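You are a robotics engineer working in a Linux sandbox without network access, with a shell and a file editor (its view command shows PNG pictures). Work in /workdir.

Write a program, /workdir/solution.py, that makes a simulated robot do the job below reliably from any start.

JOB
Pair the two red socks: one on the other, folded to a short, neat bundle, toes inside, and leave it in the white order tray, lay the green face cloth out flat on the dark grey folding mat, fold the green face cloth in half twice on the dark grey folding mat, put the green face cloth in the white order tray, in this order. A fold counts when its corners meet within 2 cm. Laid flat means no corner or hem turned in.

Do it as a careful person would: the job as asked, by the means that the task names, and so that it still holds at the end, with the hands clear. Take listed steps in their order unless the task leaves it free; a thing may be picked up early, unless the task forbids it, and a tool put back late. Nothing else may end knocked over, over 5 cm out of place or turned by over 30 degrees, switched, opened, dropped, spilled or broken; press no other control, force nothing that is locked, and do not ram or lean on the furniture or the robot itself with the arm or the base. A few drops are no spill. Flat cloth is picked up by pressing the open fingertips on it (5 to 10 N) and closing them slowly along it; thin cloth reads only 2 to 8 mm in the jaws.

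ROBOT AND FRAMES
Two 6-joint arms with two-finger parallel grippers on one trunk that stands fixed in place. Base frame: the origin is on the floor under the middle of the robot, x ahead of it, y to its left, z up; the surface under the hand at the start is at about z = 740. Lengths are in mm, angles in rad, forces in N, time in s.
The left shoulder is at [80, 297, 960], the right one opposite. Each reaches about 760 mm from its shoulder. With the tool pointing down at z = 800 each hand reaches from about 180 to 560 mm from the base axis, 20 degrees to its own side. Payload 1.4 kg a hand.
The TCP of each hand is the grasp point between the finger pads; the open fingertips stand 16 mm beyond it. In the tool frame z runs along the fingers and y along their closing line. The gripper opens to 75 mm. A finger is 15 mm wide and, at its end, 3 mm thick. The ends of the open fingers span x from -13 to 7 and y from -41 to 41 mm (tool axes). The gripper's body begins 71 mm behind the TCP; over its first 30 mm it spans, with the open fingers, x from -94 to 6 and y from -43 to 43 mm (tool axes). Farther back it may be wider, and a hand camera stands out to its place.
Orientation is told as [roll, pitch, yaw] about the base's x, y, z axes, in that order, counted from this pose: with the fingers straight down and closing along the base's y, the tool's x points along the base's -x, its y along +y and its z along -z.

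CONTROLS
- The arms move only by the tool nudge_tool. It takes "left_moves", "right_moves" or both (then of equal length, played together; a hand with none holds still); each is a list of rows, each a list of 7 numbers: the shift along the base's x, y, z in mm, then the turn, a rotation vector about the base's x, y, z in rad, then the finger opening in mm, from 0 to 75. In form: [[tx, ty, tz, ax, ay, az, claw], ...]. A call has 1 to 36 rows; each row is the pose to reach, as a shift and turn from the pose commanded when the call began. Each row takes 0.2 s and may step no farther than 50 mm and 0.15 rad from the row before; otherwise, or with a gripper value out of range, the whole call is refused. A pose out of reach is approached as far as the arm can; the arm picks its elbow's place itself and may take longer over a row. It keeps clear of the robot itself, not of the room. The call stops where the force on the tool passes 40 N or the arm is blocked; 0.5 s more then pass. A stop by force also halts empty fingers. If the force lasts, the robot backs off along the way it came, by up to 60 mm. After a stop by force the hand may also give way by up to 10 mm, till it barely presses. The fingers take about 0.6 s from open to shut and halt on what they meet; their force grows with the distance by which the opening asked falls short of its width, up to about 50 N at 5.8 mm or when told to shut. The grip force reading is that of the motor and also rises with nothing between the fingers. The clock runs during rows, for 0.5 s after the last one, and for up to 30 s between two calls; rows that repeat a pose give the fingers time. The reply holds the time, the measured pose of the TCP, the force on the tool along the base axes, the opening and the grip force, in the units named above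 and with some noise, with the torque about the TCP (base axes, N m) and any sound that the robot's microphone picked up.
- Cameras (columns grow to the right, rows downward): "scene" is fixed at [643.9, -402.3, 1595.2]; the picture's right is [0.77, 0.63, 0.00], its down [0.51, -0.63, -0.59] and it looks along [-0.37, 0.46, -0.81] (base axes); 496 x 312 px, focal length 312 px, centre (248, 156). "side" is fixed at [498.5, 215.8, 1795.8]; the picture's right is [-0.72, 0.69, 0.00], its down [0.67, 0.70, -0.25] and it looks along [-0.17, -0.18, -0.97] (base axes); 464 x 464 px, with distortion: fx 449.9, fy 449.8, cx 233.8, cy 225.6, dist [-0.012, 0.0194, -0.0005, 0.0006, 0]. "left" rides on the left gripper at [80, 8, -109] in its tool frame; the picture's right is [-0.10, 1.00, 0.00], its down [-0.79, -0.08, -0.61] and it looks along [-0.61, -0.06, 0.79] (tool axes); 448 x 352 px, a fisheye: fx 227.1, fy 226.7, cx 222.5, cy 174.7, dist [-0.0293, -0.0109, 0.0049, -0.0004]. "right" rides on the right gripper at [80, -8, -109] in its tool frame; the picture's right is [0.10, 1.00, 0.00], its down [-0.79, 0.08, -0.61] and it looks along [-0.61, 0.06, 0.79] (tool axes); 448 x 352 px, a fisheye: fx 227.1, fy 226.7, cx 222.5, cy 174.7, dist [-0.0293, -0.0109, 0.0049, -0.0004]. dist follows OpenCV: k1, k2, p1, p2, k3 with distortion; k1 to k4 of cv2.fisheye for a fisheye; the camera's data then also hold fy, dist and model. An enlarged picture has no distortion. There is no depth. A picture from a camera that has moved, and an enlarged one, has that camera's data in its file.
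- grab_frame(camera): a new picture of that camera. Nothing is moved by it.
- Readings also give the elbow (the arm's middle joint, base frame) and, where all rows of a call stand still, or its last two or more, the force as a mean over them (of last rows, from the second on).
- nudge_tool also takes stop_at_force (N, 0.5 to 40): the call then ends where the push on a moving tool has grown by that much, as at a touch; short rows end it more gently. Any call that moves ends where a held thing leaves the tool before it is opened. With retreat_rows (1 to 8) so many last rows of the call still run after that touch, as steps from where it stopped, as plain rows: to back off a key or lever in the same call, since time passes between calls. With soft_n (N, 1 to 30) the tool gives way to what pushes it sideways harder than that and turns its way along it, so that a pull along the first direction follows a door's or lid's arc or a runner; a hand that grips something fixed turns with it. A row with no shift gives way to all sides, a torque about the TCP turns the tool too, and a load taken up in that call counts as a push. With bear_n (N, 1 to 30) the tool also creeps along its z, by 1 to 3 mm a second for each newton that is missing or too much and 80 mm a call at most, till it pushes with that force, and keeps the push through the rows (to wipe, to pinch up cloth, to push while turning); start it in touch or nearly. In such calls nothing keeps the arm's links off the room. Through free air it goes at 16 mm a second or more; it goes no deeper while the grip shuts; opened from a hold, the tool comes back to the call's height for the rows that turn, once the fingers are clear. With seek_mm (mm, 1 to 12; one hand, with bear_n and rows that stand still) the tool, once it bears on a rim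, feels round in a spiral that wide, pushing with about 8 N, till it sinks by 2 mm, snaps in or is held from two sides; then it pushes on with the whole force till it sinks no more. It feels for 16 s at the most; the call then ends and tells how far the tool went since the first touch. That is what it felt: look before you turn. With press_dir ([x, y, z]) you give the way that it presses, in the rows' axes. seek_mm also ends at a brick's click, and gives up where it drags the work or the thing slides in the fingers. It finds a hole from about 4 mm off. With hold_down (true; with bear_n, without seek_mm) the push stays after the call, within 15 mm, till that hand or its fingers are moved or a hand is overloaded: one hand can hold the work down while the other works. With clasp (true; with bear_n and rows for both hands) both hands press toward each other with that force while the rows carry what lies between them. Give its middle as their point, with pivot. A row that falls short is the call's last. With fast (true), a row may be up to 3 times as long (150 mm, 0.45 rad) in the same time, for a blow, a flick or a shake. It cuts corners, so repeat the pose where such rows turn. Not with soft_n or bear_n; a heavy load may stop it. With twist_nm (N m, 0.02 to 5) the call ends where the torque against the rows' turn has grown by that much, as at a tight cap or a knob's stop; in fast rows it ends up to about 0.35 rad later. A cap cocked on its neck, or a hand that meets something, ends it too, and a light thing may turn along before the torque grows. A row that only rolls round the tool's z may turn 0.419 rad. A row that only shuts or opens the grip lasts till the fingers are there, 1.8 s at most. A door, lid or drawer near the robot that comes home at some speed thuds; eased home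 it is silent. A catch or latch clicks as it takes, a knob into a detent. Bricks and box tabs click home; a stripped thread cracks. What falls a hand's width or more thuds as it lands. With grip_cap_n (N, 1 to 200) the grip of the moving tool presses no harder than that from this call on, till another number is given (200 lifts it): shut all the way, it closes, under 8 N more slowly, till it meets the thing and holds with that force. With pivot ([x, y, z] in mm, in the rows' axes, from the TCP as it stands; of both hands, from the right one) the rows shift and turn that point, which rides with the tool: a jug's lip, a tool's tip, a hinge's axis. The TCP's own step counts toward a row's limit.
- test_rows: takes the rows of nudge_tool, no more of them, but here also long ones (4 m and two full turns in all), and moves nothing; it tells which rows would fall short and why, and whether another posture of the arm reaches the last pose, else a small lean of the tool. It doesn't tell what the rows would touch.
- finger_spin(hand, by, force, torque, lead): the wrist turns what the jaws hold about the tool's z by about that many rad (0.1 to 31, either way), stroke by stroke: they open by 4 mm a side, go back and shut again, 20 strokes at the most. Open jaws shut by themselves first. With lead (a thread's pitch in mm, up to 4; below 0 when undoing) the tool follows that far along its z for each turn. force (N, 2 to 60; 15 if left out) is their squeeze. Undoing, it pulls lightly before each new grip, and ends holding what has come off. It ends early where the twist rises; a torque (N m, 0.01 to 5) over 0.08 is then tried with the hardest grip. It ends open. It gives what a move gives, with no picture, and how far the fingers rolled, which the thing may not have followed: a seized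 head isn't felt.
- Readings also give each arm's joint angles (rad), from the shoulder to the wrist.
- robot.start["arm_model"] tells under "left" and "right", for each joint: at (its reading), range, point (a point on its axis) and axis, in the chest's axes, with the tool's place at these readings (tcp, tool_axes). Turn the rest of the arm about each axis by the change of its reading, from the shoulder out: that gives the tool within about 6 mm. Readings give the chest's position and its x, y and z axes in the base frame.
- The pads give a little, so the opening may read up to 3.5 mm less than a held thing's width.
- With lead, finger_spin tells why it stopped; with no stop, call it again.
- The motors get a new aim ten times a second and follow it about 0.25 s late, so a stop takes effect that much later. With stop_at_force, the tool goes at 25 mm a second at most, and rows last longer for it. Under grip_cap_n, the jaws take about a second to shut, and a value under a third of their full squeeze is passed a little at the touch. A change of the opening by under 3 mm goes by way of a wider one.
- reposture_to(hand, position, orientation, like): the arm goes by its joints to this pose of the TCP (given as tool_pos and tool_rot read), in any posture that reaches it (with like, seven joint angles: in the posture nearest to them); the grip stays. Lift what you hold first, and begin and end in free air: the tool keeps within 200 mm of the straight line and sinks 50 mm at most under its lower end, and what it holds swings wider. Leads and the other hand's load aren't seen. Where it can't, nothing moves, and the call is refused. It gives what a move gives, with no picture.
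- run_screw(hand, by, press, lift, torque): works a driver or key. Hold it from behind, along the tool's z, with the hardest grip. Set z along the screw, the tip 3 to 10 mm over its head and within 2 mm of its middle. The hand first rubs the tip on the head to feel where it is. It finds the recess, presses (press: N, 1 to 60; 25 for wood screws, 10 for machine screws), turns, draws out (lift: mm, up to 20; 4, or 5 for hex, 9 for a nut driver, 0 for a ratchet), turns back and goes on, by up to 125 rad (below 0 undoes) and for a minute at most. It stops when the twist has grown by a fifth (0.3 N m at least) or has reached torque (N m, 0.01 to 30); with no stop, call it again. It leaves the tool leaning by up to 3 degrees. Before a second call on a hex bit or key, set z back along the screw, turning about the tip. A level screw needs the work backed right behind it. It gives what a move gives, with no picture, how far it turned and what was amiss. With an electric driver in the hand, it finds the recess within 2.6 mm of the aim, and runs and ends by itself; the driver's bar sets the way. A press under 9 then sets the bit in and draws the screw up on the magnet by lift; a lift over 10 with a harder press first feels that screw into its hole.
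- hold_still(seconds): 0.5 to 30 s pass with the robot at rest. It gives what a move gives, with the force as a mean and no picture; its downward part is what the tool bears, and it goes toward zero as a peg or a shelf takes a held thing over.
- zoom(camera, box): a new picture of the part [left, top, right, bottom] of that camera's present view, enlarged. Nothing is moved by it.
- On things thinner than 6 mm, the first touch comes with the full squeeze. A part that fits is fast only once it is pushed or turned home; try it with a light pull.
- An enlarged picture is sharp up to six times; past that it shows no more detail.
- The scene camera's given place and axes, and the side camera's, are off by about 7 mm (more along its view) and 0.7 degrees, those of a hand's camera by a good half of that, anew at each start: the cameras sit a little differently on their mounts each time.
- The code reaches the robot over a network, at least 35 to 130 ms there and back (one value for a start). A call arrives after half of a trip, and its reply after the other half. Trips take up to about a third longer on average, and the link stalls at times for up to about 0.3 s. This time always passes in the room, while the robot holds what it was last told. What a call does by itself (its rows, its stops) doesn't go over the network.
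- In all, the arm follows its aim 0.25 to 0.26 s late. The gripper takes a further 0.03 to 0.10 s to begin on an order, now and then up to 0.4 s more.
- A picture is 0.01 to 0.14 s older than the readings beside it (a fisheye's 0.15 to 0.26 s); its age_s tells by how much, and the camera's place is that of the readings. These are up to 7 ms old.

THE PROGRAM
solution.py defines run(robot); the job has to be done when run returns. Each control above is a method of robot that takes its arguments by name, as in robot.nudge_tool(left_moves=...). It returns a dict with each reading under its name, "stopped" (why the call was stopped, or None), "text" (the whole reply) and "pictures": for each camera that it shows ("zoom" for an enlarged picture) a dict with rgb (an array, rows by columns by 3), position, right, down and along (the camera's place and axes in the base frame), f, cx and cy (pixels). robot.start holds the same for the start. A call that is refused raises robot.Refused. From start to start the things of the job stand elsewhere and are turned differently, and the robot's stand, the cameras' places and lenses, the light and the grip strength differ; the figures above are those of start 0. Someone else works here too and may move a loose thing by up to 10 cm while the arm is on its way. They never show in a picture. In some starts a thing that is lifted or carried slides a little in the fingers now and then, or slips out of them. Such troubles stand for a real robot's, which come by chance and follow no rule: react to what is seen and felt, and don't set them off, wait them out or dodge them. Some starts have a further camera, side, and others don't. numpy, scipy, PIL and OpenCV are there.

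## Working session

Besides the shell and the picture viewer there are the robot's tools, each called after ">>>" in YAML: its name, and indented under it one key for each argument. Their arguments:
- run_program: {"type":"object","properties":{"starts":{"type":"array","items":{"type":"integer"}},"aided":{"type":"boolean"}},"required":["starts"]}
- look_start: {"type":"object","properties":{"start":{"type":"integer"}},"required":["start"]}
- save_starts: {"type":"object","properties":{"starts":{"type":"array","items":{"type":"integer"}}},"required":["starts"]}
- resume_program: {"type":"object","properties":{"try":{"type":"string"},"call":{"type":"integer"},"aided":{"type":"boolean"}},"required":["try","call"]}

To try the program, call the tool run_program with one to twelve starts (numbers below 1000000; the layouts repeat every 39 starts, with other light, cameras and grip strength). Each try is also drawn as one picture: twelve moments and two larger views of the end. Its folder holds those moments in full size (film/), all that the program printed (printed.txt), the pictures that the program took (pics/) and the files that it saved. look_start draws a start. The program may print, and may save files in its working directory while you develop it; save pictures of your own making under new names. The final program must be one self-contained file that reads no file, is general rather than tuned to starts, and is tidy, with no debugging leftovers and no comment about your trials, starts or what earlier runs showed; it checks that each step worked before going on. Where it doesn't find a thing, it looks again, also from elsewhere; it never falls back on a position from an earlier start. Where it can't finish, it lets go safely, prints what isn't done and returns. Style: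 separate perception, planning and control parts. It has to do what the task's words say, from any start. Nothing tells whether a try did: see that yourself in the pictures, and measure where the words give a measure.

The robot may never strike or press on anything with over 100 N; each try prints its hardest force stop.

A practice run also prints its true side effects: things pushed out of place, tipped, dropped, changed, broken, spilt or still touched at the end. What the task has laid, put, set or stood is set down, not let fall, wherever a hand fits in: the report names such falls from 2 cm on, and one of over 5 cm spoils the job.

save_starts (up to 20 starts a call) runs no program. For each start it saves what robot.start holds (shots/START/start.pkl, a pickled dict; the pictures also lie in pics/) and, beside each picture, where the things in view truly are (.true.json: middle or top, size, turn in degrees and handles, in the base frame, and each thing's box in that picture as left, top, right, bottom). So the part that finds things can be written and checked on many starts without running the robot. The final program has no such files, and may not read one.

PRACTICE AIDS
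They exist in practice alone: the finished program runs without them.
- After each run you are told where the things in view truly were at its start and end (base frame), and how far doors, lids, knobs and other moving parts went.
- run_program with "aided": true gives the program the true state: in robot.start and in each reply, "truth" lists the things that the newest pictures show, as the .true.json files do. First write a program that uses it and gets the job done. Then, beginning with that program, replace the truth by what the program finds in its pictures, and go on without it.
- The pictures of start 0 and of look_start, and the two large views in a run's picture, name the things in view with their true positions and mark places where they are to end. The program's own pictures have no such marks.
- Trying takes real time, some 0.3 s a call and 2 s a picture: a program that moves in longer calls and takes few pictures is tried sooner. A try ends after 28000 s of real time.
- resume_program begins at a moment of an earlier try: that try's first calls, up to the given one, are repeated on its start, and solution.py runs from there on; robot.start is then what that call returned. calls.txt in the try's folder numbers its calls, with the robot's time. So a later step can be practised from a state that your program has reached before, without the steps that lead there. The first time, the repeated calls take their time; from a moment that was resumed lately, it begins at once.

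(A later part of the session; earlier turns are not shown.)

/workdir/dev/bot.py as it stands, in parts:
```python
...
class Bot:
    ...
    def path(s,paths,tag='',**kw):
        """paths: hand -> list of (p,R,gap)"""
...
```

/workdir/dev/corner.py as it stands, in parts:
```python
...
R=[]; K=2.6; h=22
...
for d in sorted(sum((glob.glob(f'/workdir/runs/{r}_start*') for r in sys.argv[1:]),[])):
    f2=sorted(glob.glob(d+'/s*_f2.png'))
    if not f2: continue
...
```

View /workdir/dev/m1.png

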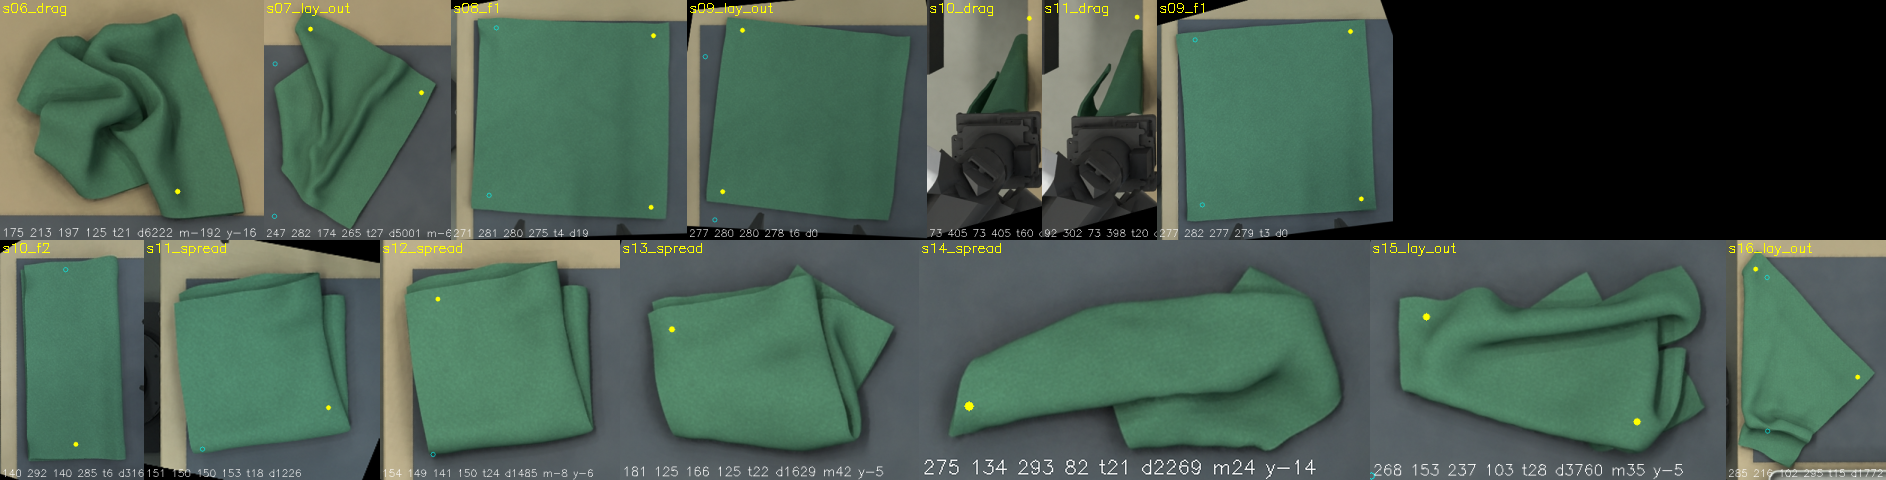

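```bash
cd /workdir; cat dev/ov2.py | head -40; python dev/ov2.py 054
```

```text
"""ov2.py RUN...: near corners after f1 with the outline from before (left corner on top, right below)"""
import sys; sys.path.insert(0,'/workdir/dev')
from work import *
import pickle,glob,os
def outl(a):
    m=np.unpackbits(a['mask'])[:a['top'][...,0].size].reshape(a['top'].shape[:2])>0; g=Grid(a['low'],a['low']+np.array(m.shape[::-1])-.5,1.); return evenly(g.outline(m))
K=2.6; R=[]
for d in sorted(sum((glob.glob(f'/workdir/runs/{r}_start*') for r in sys.argv[1:]),[])):
  for f in sorted(glob.glob(d+'/s*_f1.png')):
    k=int(os.path.basename(f)[1:3])
    if not os.path.exists(d+f'/above{k+1:02d}.pkl'): continue
    a,b=(pickle.load(open(d+f'/above{j:02d}.pkl','rb')) for j in(k,k+1)); o=outl(a); q=four_corners(o); col=[]
    if np.ptp(outl(b)[:,0])>200: continue
    for c,s in((q[3],1),(q[0],-1)):
        U,V=np.meshgrid(np.arange(-16,36,1/K),np.arange(-18,24,1/K)); xy=(c+np.stack([U,-s*V],-1)-b['low']).astype(np.float32)
        im=cv2.remap(b['top'],xy[...,0],xy[...,1],cv2.INTER_CUBIC)[...,::-1].astype(np.float32); m=np.median(im[green_mask(im[...,::-1])],0)[1]
        im=np.ascontiguousarray(np.clip(150*(im/m)**1.5,0,255).astype(np.uint8))
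        for u in range(-10,31,10):
            for v in(-10,0,10): cv2.circle(im,(int((u+16)*K),int((v+18)*K)),2 if u==v==0 else 0,(0,0,255),-1)
        col.append(im)
    im=np.pad(np.vstack(col),((0,6),(0,4),(0,0))); cv2.putText(im,d.split('start')[-1],(3,10),0,.4,(0,255,255),1); R.append(im)
per=11
while len(R)%per: R.append(R[0]*0)
cv2.imwrite('/workdir/dev/m1.png',np.vstack([np.hstack(R[i:i+per]) for i in range(0,len(R),per)]))
```

View /workdir/dev/m1.png

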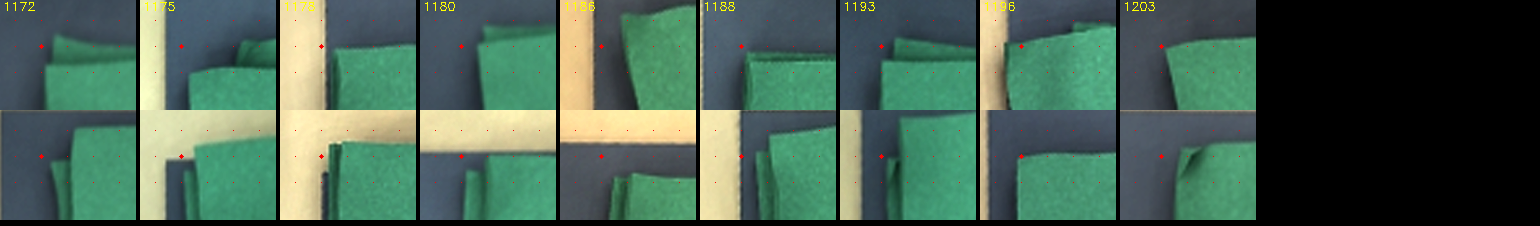

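```bash
cd /workdir; for d in runs/054_*; do echo $d; grep -A12 "DO f[12]" $d/log.txt | grep "^aim\|DO f\|^close_in\|SETBACK" | cut -c1-110; done
```

```text
runs/054_start1172
== DO f1 0.9 l[541.5  79.7]y-75l28>[308.1  89.4]y-110 r[ 526.5 -167.8]y85l24>[ 294.2 -154.8]y85 edges l[565.3 
close_in l [ 0.1  9.2 21.8] > [1.5 1.  4.3] r [-3.6 -5.2 25.2] > [-0.9 -1.6  2. ]
SETBACK stopped in row 2 (left hand): the force on the tool passed its limit at 40 N (the readings are from af
== DO f1 1.0 l[540.9  80.2]y-75l28>[308.4  90.1]y-110 r[ 526.1 -167.5]y85l24>[ 294.2 -154.8]y85 edges l[564.7 
close_in l [-2.6  1.6 24.1] > [2.4 0.5 4.9] r [ 0.3  0.7 29.5] > [ 0.9 -0.3  2.5]
== DO f2 0.3 r[357.3  90.1]y0l24>[ 339.4 -165.7]y-5 edges r[358.4 112.1]>[ 338.3 -187.7]
close_in r [-4.   1.8 28.9] > [0.9 4.2 4.2]
close_in r [ -4.7 -28.5  -2.2] > [13.4  6.9 27.1]
runs/054_start1175
== DO f1 1.5 l[570.4 130.3]y-60l28>[332.6 126.1]y-120 r[ 565.4 -115.8]y70l36>[ 333.3 -122.1]y110 edges l[592.9
close_in l [-4.1  4.4 23.2] > [-3.4  3.4  2. ] r [ 2.6 -1.7 30.9] > [ 0.1 -0.7  3.2]
runs/054_start1178
== DO f1 1.3 l[561.7  70.8]y-60l32>[327.4  64.6]y-115 r[ 562.3 -172.2]y70l32>[ 330.6 -180.5]y110 edges l[584.2
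close_in l [ 1.5  2.  30.8] > [1.5 0.6 2.7] r [ 2.1 -3.8 30.5] > [ 1.8 -2.2  2.8]
SETBACK stopped in row 2 (left hand): the force on the tool passed its limit at 40 N (the readings are from af
== DO f1 1.3 l[559.7  69.9]y-65l32>[327.3  65.2]y-115 r[ 561. -172.]y70l28>[ 330.6 -180.5]y110 edges l[582.2  
close_in l [ 0.9  2.  31. ] > [0.8 0.4 1.2] r [-5.  -3.7 24.9] > [ 0.8 -2.1  2. ]
== DO f2 0.1 r[378.8  67.9]y0l20>[ 374.7 -184.7]y0 edges r[378.7  89.9]>[ 374.8 -206.7]
close_in r [-2.   1.3 30.3] > [-0.2  2.8  4.2]
aim [-1. 11.] 0.008
runs/054_start1180
== DO f1 0.9 l[533.8  96.6]y-70l28>[304.2  78.2]y-100 r[ 548.6 -150.1]y75l28>[ 314.9 -168.7]y110 edges l[557. 
close_in l [-5.   4.1 22. ] > [0.7 1.9 1.9] r [ 1.9 -3.1 29.7] > [ 2.  -1.5  2.1]
== DO f2 0.2 r[357.8  87.7]y5l20>[ 359.1 -167.7]y0 edges r[357.3 109.7]>[ 359.7 -189.7]
close_in r [-2.7  4.6 31. ] > [0.2 1.6 3. ]
aim [-1. 11.] 0.009
runs/054_start1182
== DO f1 1.7 l[561.2 235.9]y-65l28>[328.5 218.5]y-110 r[564.3 -10.8]y65l36>[338.6 -22.4]y120 edges l[584.5 241
close_in l [-4.9  3.7 25. ] > [0.2 1.7 0.6] r [-3.7 -4.2 24.9] > [-0.2 -1.3  1. ]
runs/054_start1184
runs/054_start1186
== DO f1 1.0 l[510.8 114.4]y-85l20>[282.6  77.7]y-80 r[ 541.6 -128.9]y80l32>[ 315.6 -164.6]y115 edges l[534.6 
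close_in l [-3.1  3.6 25.1] > [0.1 1.3 2.9] r [ 1.  -1.9 31.2] > [ 0.3 -1.2  3.2]
== DO f2 0.3 r[337.4  93.9]y10l20>[ 363.3 -156.2]y5 edges r[334.7 115.7]>[ 366.  -178.1]
close_in r [-1.4  2.1 32. ] > [-1.2  2.6  2.5]
aim [-1.  8.] 0.012
runs/054_start1188
== DO f1 1.9 l[573.6 131.6]y-55l28>[339.  141.1]y-130 r[ 557.9 -115.3]y70l28>[ 328.4 -103. ]y100 edges l[595.4
close_in l [-6.9  4.7 21.9] > [3.1 1.2 4.2] r [-1.9 -3.  24.2] > [ 7.9  0.2 10.2]
== DO f2 0.6 r[390.  138.7]y10l36>[ 375.4 -115.4]y-15 edges r[390.9 160.7]>[ 374.5 -137.4]
close_in r [-3.6 -0.1 25.2] > [-2.3  0.4  2.8]
aim [-1. 14.] 0.008
runs/054_start1191
runs/054_start1193
== DO f1 1.2 l[530.  130.3]y-80l20>[298.2 142.2]y-110 r[ 517.3 -118.2]y80l24>[286.2 -98. ]y85 edges l[553.9 13
close_in l [-2.8  3.7 25.8] > [1.9 1.3 2.5] r [ 0.7 -0.5 30.6] > [ 1.7 -0.2  2.2]
== DO f2 0.5 r[346.4 141.5]y5l36>[ 328.1 -114.8]y-10 edges r[347.6 163.4]>[ 326.9 -136.8]
close_in r [-6.2 -1.3 25.2] > [-2.6  1.   1.4]
aim [ 4. 16.] 0.008
runs/054_start1196
== DO f1 1.6 l[514.1 214.7]y-90l4>[285.  201.4]y-85 r[524.3 -32.5]y80l32>[290.4 -41.5]y100 edges l[538.1 215.3
close_in l [-1.   3.4 22.3] > [3.6 1.2 7.8] r [ 3.1 -2.6 30.9] > [ 1.6 -1.3  1.2]
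== DO f2 1.2 r[329.2 208.1]y25l40>[333.1 -45.4]y-20 edges r[328.4 230.1]>[333.9 -67.3]
close_in r [-4.  -3.  21.1] > [-0.5  1.5  5.6]
aim [ 6. 15.] 0.008
runs/054_start1203
== DO f1 2.0 l[537.3 215.8]y-75l24>[305.  190.7]y-95 r[552.6 -32.9]y70l36>[320.3 -53.5]y120 edges l[560.3 222.
close_in l [-8.5  5.  23.7] > [2.7 1.1 2.3] r [ 2.2 -2.6 32.5] > [ 0.3 -1.6  2.1]
== DO f2 0.9 r[358.  197.1]y25l40>[369.7 -58.9]y-15 edges r[356.6 219.1]>[371.2 -80.9]
close_in r [-3.3  4.8 21.9] > [ 0.1 -0.7  4.9]
aim [ 4. 15.] 0.008
```

```bash
cd /workdir; cat dev/pk.py | head -30; python dev/pk.py 054 1 7; cp dev/m1.png dev/m2.png; TRAY=1 python dev/corner.py 054
```

```text
"""pk.py RUN cell: packet before, hanging, after; a row pair per start"""
import sys,glob,cv2,numpy as np,os,re
run=sys.argv[1]; cell=int(sys.argv[2]); per=int(sys.argv[3]) if len(sys.argv)>3 else 2; R=[]; red=len(sys.argv)>4
def cellim(f,s):
    im=cv2.imread(f); k=cell/max(im.shape[:2]); im=cv2.resize(im,None,fx=k,fy=k,interpolation=cv2.INTER_AREA if k<1 else cv2.INTER_CUBIC); c=np.zeros((cell,cell,3),np.uint8); c[:im.shape[0],:im.shape[1]]=im[:cell,:cell]
    cv2.putText(c,f'{s} '+os.path.basename(f)[1:-4],(2,11),0,.4,(0,255,255),1); return c
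for d in sorted(glob.glob(f'/workdir/runs/{run}_start*')):
    s=d.split('start')[-1]
    for f in sorted(glob.glob(d+'/s*x_hang.png')):
        k=int(os.path.basename(f)[1:3]); a=glob.glob(d+f'/s{k:02d}_*.png'); b=glob.glob(d+f'/s{k+1:02d}_*.png')
        if not a or not b: continue
        im=cv2.imread(a[0]).astype(int)
        if ((im[...,1]-im[...,2]>18).mean()<0.1)!=red: continue
        R.append(np.hstack([cellim(x,s) for x in (a[0],f,b[0])]))
while len(R)%per: R.append(R[0]*0)
cv2.imwrite('/workdir/dev/m1.png',np.vstack([np.hstack(R[i:i+per]) for i in range(0,len(R),per)]))Traceback (most recent call last):
  File "/workdir/dev/pk.py", line 16, in <module>
    cv2.imwrite('/workdir/dev/m1.png',np.vstack([np.hstack(R[i:i+per]) for i in range(0,len(R),per)]))
                                      ~~~~~~~~~^^^^^^^^^^^^^^^^^^^^^^^^^^^^^^^^^^^^^^^^^^^^^^^^^^^^^^
    return _nx.concatenate(arrs, 0, dtype=dtype, casting=casting)
           ~~~~~~~~~~~~~~~^^^^^^^^^^^^^^^^^^^^^^^^^^^^^^^^^^^^^^^
ValueError: need at least one array to concatenate
```

```bash
cd /workdir; cat dev/corner.py; cat dev/mont.py; cat > dev/f2.py <<'E'
"""f2.py RUN...: for each second fold: before, aim picture, after, and in the tray"""
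import sys,glob,cv2,numpy as np,os
cell=int(os.environ.get('CELL',235)); R=[]
def cellim(f,s=''):
    c=np.zeros((cell,cell,3),np.uint8)
    if not f: return c
    im=cv2.imread(f[0]); k=cell/max(im.shape[:2]); im=cv2.resize(im,None,fx=k,fy=k,interpolation=cv2.INTER_AREA if k<1 else cv2.INTER_CUBIC); c[:im.shape[0],:im.shape[1]]=im[:cell,:cell]
    cv2.putText(c,f'{s} '+os.path.basename(f[0])[:-4],(2,11),0,.4,(0,255,255),1); return c
for d in sorted(sum((glob.glob(f'/workdir/runs/{r}_start*') for r in sys.argv[1:]),[])):
    for f in sorted(glob.glob(d+'/s*_f2.png')):
        k=int(os.path.basename(f)[1:3]); g=lambda p:sorted(glob.glob(d+'/'+p))
        R.append(np.hstack([cellim(g(f'a{k:02d}_*'),d.split('start')[-1]),cellim(g(f's{k+1:02d}_*.png')),cellim(g(f's{k+2:02d}_end.png')),cellim(g(f'i{k+2:02d}_*'))]))
per=2
while len(R)%per: R.append(R[0]*0)
cv2.imwrite('/workdir/dev/m1.png',np.vstack([np.hstack(R[i:i+per]) for i in range(0,len(R),per)]))
E
python dev/f2.py 054
```

```text
"""corner.py RUN...: near corners after f1 (taken side, staying side), the free corner after f2 and in the tray; 3 px/mm, spine down"""
import sys; sys.path.insert(0,'/workdir/dev')
from work import *
import pickle,glob,os
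R=[]; K=2.6; h=22
def crop(a,p,u,v,tag):
    U,V=np.meshgrid(np.arange(-h,h,1/K),np.arange(-h,h,1/K)); xy=(p+U[...,None]*u+V[...,None]*v-a['low']).astype(np.float32)
    im=cv2.remap(a['top'],xy[...,0],xy[...,1],cv2.INTER_CUBIC)[...,::-1].astype(np.float32); m=np.median(im[green_mask(im[...,::-1])],0)[1] if green_mask(im[...,::-1]).any() else 128
    im=np.clip(150*(im/m)**1.5,0,255).astype(np.uint8); im[::int(10*K),:4]=255; im[-4:,::int(10*K)]=255; im[:,-1]=0; im[-1]=0; im=np.ascontiguousarray(im); cv2.putText(im,tag,(5,10),0,.35,(0,255,255),1); return im
def quad(a):
    m=np.unpackbits(a['mask'])[:a['top'][...,0].size].reshape(a['top'].shape[:2])>0; g=Grid(a['low'],a['low']+np.array(m.shape[::-1])-.5,1.); return four_corners(evenly(g.outline(m)))
for d in sorted(sum((glob.glob(f'/workdir/runs/{r}_start*') for r in sys.argv[1:]),[])):
    f2=sorted(glob.glob(d+'/s*_f2.png'))
    if not f2: continue
    k=int(os.path.basename(f2[-1])[1:3])
    if not os.path.exists(d+f'/above{k+1:02d}.pkl'): continue
    a,b=(pickle.load(open(d+f'/above{j:02d}.pkl','rb')) for j in(k,k+1)); qa,qb=quad(a),quad(b); s=1 if qb.mean(0)[1]<qa.mean(0)[1] else -1
    X,Y=np.array([1.,0]),np.array([0,1.]); ta,st=(3,0) if s>0 else (0,3); n=d.split('start')[-1]
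    row=[crop(a,qa[ta]+8*X-8*s*Y,X,-s*Y,n+' taken'),crop(a,qa[st]+8*X+8*s*Y,X,s*Y,'stays'),crop(b,qb[st]+8*X+12*s*Y,X,s*Y,'f2 '+'LR'[s<0])]
    if os.path.exists(d+f'/above{k+2:02d}.pkl') and os.environ.get('TRAY'):
        c=pickle.load(open(d+f'/above{k+2:02d}.pkl','rb')); row.append(crop(c,quad(c)[0]+8*X+12*Y,X,Y,'tray'))
    elif os.environ.get('TRAY'): row.append(row[0]*0)
    R.append(np.pad(np.hstack(row),((0,3),(0,10),(0,0))))
per=3 if os.environ.get('TRAY') else 4
while len(R)%per: R.append(R[0]*0)
cv2.imwrite('/workdir/dev/m1.png',np.vstack([np.hstack(R[i:i+per]) for i in range(0,len(R),per)]))
"""mont.py height files...: a row of pictures"""
import sys,cv2,numpy as np,os
h=int(sys.argv[1]); per=int(os.environ.get('PER',99)); R=[]
for f in sys.argv[2:]:
    im=cv2.imread(f); k=h/im.shape[0]; im=cv2.resize(im,None,fx=k,fy=k,interpolation=cv2.INTER_AREA if k<1 else cv2.INTER_CUBIC)[:h]; cv2.putText(im,os.path.basename(f)[:-4],(2,12),0,.45,(0,255,255),1); R.append(im)
rows=[np.hstack(R[i:i+per]) for i in range(0,len(R),per)]; w=max(r.shape[1] for r in rows)
cv2.imwrite('/workdir/dev/m1.png',np.vstack([np.pad(r,((0,0),(0,w-r.shape[1]),(0,0))) for r in rows]))
```

View /workdir/dev/m1.png

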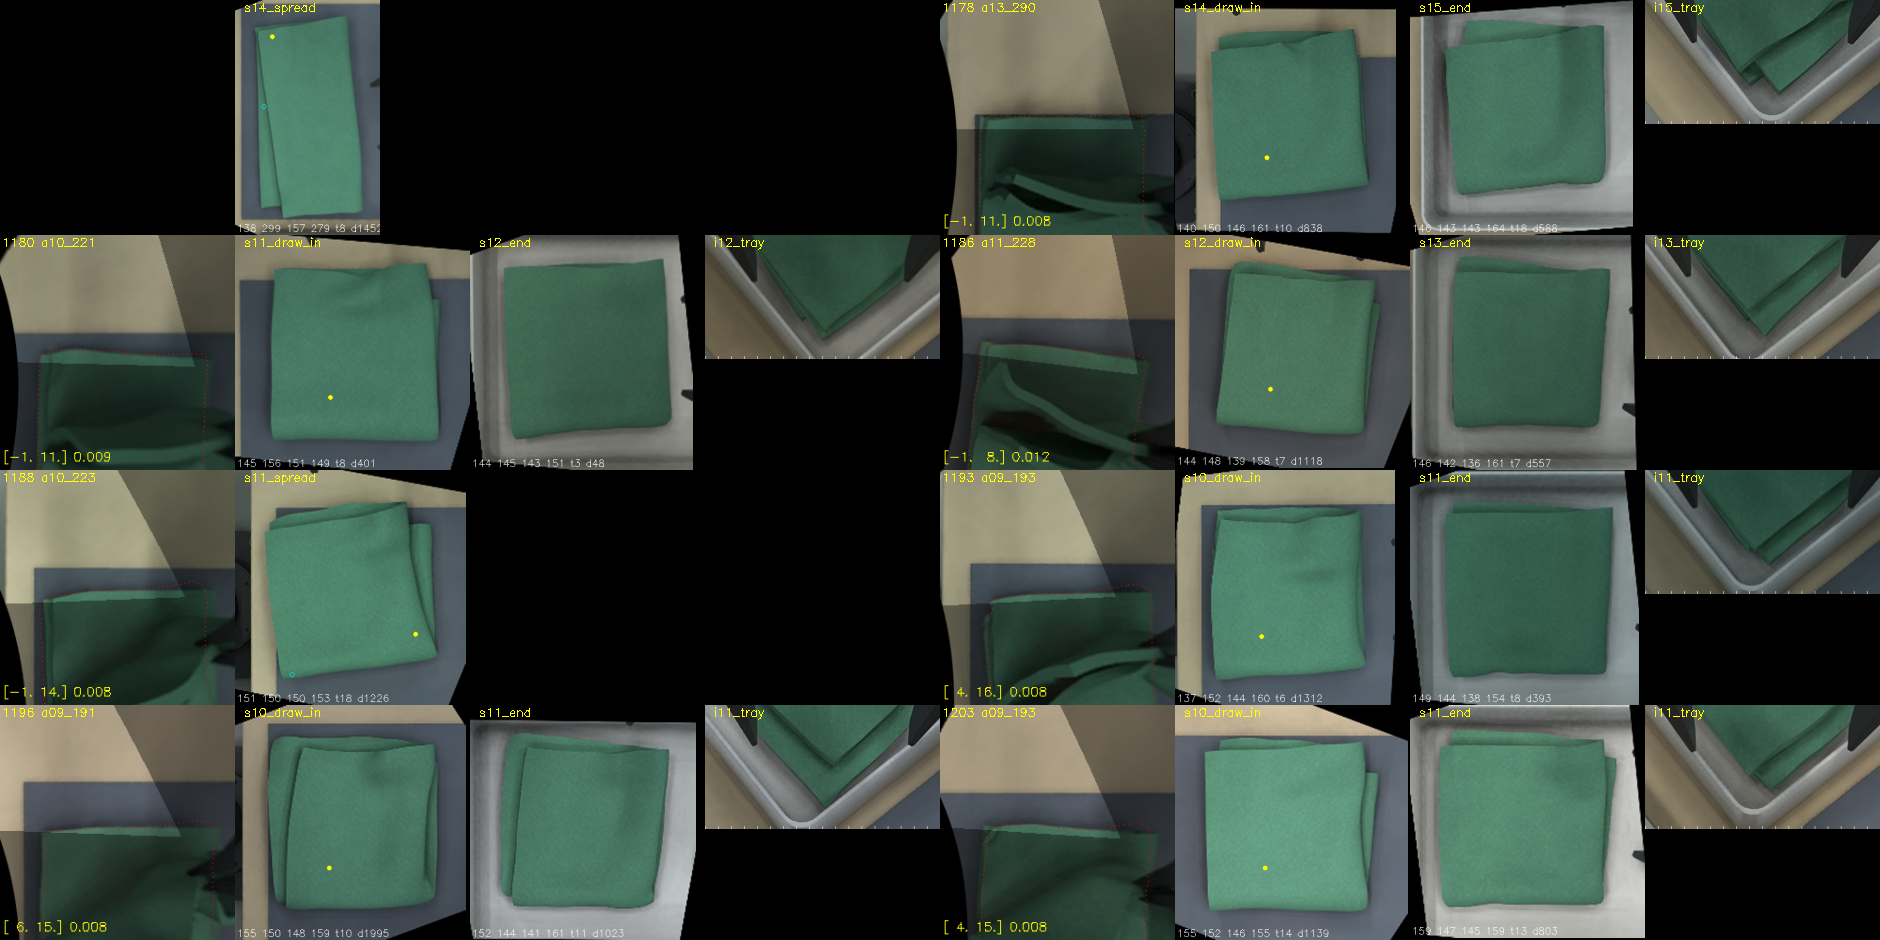

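```bash
cd /workdir; for s in 1184 1191; do grep -v "^#\|^drift\|^close_in" runs/054_start$s/log.txt | cut -c1-170 | head -70; done; PER=9 python dev/mont.py 200 $(ls runs/054_start1184/s*.png | head -17) $(ls runs/054_start1191/s*.png | head -19)
```

```text
== LOOK 1 call 20 [a19.2 291x118 s314][a19.2 291x119 s313] at [340.8 132.5] tray [398. 418.]
== DO stack 1.6 l[371. 249.]y0l4>[521. 229.]y0 r[255.6  38. ]y-50l-12>[406.4  18.4]y-50 edges l[371. 269.]>[521. 249.] r[238.8  27.2]>[389.6   7.6]
== LOOK 2 call 39 [a21.1 290x122 s308] at [489.8 115.6] tray [398. 418.]
== ABOVE a21.6 291x121 at [489.1 114.4] off [-0.6 -1.2]
== DO toe 0.1 l[417.6  22. ]y-55l8>[501.9 115.5]y-25 edges l[393.6   3.9]>[516.5 141.7]
== LOOK 3 call 60 [a14.6 205x92 s197] at [511.6 146.4] tray [398. 418.]
== ABOVE a14.7 206x92 at [511.3 146.4] off [-0.4  0. ]
== DO cuff 0.1 l[513.  212.9]y0l8>[494.1  77.2]y-20 edges l[511.7 244.9]>[483.   47.2]
== LOOK 4 call 80 [a8.5 117x90 s115] at [500.6  92.2] tray [398. 418.]
== ABOVE a8.5 119x89 at [499.5  93.7] off [-1.1  1.4]
== DO stow 0.1 l[495.2  81.1]y-20l12>[493.  404.7]y0 edges l[481.3  43.6]>[493.  364.7]
tray_shift [0. 0. 0.]
== LOOK 5 call 103 [a12.5 187x87 s184] at [473.5 453.9] tray [398. 418.]
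== ABOVE a12.9 191x89 at [473.9 456.4] off [0.4 2.5]
== DO spread 0.6 l[489.7 389.7]y5l8>[364.5 -18.7]y-15 edges l[490.9 369.7]>[359.2 -38. ]
== LOOK 6 call 125 [a13.3 205x89 s197][a6.1 91x83 s112] at [400.9  55.6] tray [398. 418.]
== DO spread 1.6 r[410.7 137.3]y0l40>[364.5 -18.7]y155 edges r[411.3 157.3]>[359.2 -38. ]
== LOOK 7 call 145 [a15.8 265x77 s264][a6.1 91x83 s112] at [437.   70.5] tray [398. 418.]
== DO spread 3.7 l[453.4 467.2]y115l4>[340. 217.]y0 edges l[435.4 458.6]>[340. 237.]
== LOOK 8 call 165 [a15.9 266x77 s264][a9.6 143x94 s112] at [437.   70.4] tray [398. 418.]
== DO spread 2.5 l[492.6 164.7]y-15l8>[411.6 -18.7]y-160 edges l[504.1 181.1]>[406.3 -38. ]
== LOOK 9 call 185 [a11.9 254x80 s247][a9.6 143x94 s112] at [443.6 103.7] tray [398. 418.]
== DO spread 1.1 r[331.3 134.7]y-25l4>[270.3 -18.7]y-20 edges r[323.4 116.3]>[265. -38.]
== LOOK 10 call 205 [a15.8 251x108 s255][a11.8 254x80 s247] at [315.5  69.4] tray [398. 418.]
== DO spread 3.3 l[292.9 171.3]y-140l0>[270.3 -18.7]y0 edges l[285.4 189.8]>[265. -38.]
== LOOK 11 call 225 [a29.2 308x144 s281] at [399.4  86.8] tray [398. 418.]
== DO spread 6.5 l[484.1 141.2]y-65l8>[528.4 217. ]y0 edges l[502.2 149.7]>[528.4 237. ]
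== LOOK 12 call 243 [a15.5 252x100 s249][a13.3 209x87 s208] at [365.4  74.7] tray [398. 418.]
== DO spread -0.1 l[529.4 206.6]y-5l8>[528.4 217. ]y0 edges l[531.2 226.6]>[528.4 237. ]
== LOOK 13 call 261 [a15.5 251x100 s249][a12.8 203x88 s201] at [365.4  74.7] tray [398. 418.]
== DO spread 0.1 l[407.4 160. ]y-40l4>[387.1 217. ]y0 edges l[420.7 174.9]>[387.1 237. ]
STORY 505s stack toe cuff stow spread spread spread spread spread spread spread spread spread FAIL(time) ['pair the socks, fold them and leave them in the tray', 'lay the
== LOOK 1 call 20 [a19.2 291x119 s312][a19.2 291x119 s313] at [443.8 -88. ] tray [498. 228.]
== DO stack 1.0 l[324.4  48.1]y0l8>[474.4  28.1]y0 r[ 208.8 -162.6]y-60l-28>[ 358.8 -182.2]y-60 edges l[324.6  68.1]>[474.6  48.1] r[ 192.  -173.5]>[ 342.  -193.1]
SETBACK the fabric is not in the fingers
== LOOK 2 call 38 [a19.2 291x119 s312][a18.5 284x116 s306] at [443.7 -87.9] tray [498. 228.]
== DO stack 1.0 l[321.9  49.6]y0l8>[474.4  28.1]y0 r[ 210.4 -158. ]y-60l-28>[ 358.7 -182.4]y-60 edges l[322.3  69.6]>[474.6  48.1] r[ 193.7 -169.1]>[ 341.9 -193.3]
SETBACK stopped in row 6 (right hand): the force on the tool passed its limit at 41 N (the readings are from after the stop); the commanded pose is now the measured one
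== LOOK 3 call 57 [a19.2 291x119 s312][a13.6 286x73 s285] at [443.7 -88. ] tray [498. 228.]
== DO spread 6.8 l[336.9  28. ]y-15l4>[340.   16.4]y0 edges l[342.5  47.2]>[340.   36.4]
== LOOK 4 call 75 [a19.2 291x119 s313][a14.3 280x97 s298] at [443.6 -87.9] tray [498. 228.]
== DO spread 6.8 l[355.5  17.5]y-5l4>[340.   16.4]y0 edges l[357.6  37.4]>[340.   36.4]
SETBACK stopped in row 20 (left hand): the arm was blocked; the commanded pose is now the measured one
== LOOK 5 call 93 [a28.4 396x154 s401] at [ 394.9 -131.5] tray [498. 228.]
== DO spread 10.2 r[ 278.1 -258.5]y115l4>[375.1  16.4]y-10 edges r[ 262.6 -271.1]>[375.1  36.4]
SETBACK stopped in row 8 (right hand): the force on the tool passed its limit at 43 N (the readings are from after the stop); the commanded pose is now the measured one
== LOOK 6 call 108 [a27.4 363x154 s405] at [ 399.5 -121.2] tray [498. 228.]
== DO spread 10.2 r[ 277.6 -215.5]y110l12>[375.1  16.4]y-5 edges r[ 259.5 -224. ]>[375.1  36.4]
SETBACK right hand out of reach, approached as far as the arm can
== LOOK 7 call 115 [a27.4 364x154 s405] at [ 399.5 -121.3] tray [498. 228.]
== DO spread 10.3 r[ 277.6 -215.5]y110l12>[375.1  16.4]y-5 edges r[ 259.5 -224. ]>[375.1  36.4]
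SETBACK stopped in row 7 (right hand): the force on the tool passed its limit at 48 N (the readings are from after the stop); the commanded pose is now the measured one
== LOOK 8 call 133 [a28.2 375x157 s428] at [ 394.4 -121.7] tray [498. 228.]
== DO spread 10.9 r[ 260.9 -207.5]y100l8>[375.1  16.4]y-5 edges r[ 241.8 -213.5]>[375.1  36.4]
SETBACK stopped in row 7 (right hand): the force on the tool passed its limit at 44 N (the readings are from after the stop); the commanded pose is now the measured one
== LOOK 9 call 152 [a28.5 386x157 s436] at [ 391.7 -122.4] tray [498. 228.]
== DO spread 8.1 r[475.9  27.9]y-20l32>[ 340.4 -219.3]y135 edges r[476.9  47.8]>[ 335.1 -238.6]
SETBACK right hand out of reach, approached as far as the arm can
== LOOK 10 call 159 [a28.5 386x157 s436] at [ 391.7 -122.4] tray [498. 228.]
== DO spread 17.7 r[476.1  27.8]y-20l32>[ 375.5 -219.3]y135 edges r[477.2  47.8]>[ 370.2 -238.6]
== LOOK 11 call 178 [a10.4 211x73 s208][a9.6 121x102 s159] at [ 409.5 -138.7] tray [498. 228.]
== DO spread 5.9 r[ 332.7 -183.3]y70l4>[ 270.3 -219.3]y-20 edges r[ 351.8 -189.4]>[ 265.  -238.6]
SETBACK stopped in row 16 (right hand): the force on the tool passed its limit at 41 N (the readings are from after the stop); the commanded pose is now the measured one
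== LOOK 12 call 196 [a10.4 211x73 s209][a7.0 136x80 s148] at [ 409.6 -138.6] tray [498. 228.]
== DO spread 5.7 r[ 275.3 -162.9]y120l8>[ 270.3 -219.3]y-20 edges r[ 292.2 -152.1]>[ 265.  -238.6]
SETBACK stopped in row 5 (right hand): the force on the tool passed its limit at 57 N (the readings are from after the stop); the commanded pose is now the measured one
== LOOK 13 call 214 [a10.4 211x73 s208][a6.9 134x79 s135] at [ 409.5 -138.7] tray [498. 228.]
== DO spread 5.5 r[ 242.7 -168.8]y-20l-16>[340.   16.4]y0 edges r[ 248.9 -149.8]>[340.   36.4]
SETBACK stopped in row 6 (right hand): the force on the tool passed its limit at 43 N (the readings are from after the stop); the commanded pose is now the measured one
== LOOK 14 call 232 [a10.4 211x73 s208][a7.6 120x84 s125] at [ 409.5 -138.6] tray [498. 228.]
== DO spread 4.7 r[ 273.5 -176.7]y-35l-4>[340.   16.4]y0 edges r[ 285.1 -160.4]>[340.   36.4]
SETBACK stopped in row 4 (right hand): the force on the tool passed its limit at 49 N (the readings are from after the stop); the commanded pose is now the measured one
== LOOK 15 call 250 [a10.4 211x73 s209][a8.6 133x86 s143] at [ 409.6 -138.7] tray [498. 228.]
== DO spread 0.0 l[428.5 -70.7]y-15l12>[480.3  16.4]y0 edges l[434.1 -51.5]>[480.3  36.4]
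== LOOK 16 call 270 [a12.7 210x72 s205][a8.6 133x86 s142] at [501.1 -44.9] tray [482. 278.]
== DO spread 1.9 r[484.7  34.4]y-10l28>[ 410.5 -219.3]y130 edges r[480.7  54. ]>[ 405.3 -238.6]
== LOOK 17 call 289 [a15.4 257x112 s282][a8.6 133x86 s142] at [ 423.6 -143.8] tray [482. 278.]
== DO spread 6.5 r[ 269.7 -164.3]y-20l-8>[340.   16.4]y0 edges r[ 277.1 -145.8]>[340.   36.4]
SETBACK stopped in row 6 (right hand): the force on the tool passed its limit at 46 N (the readings are from after the stop); the commanded pose is now the measured one
== LOOK 18 call 307 [a15.4 257x112 s282][a8.5 128x86 s137] at [ 423.6 -143.8] tray [482. 278.]
== DO spread -1.9 r[462.2 -44.7]y140l0>[480.3  16.4]y0 edges r[472.9 -27.8]>[480.3  36.4]
== LOOK 19 call 325 [a17.2 282x113 s300][a8.5 128x86 s137] at [469.3 -98.7] tray [482. 278.]
== DO spread -1.6 r[ 266.9 -167.2]y-15l-8>[340.   16.4]y0 edges r[ 272.7 -148. ]>[340.   36.4]
SETBACK stopped in row 5 (right hand): the force on the tool passed its limit at 48 N (the readings are from after the stop); the commanded pose is now the measured one
STORY 586s stack !not in the stack !stopped in row 6 (right  spread spread !stopped in row 20 (left  spread !stopped in row 8 (right  spread !right hand out of reach, spr
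```

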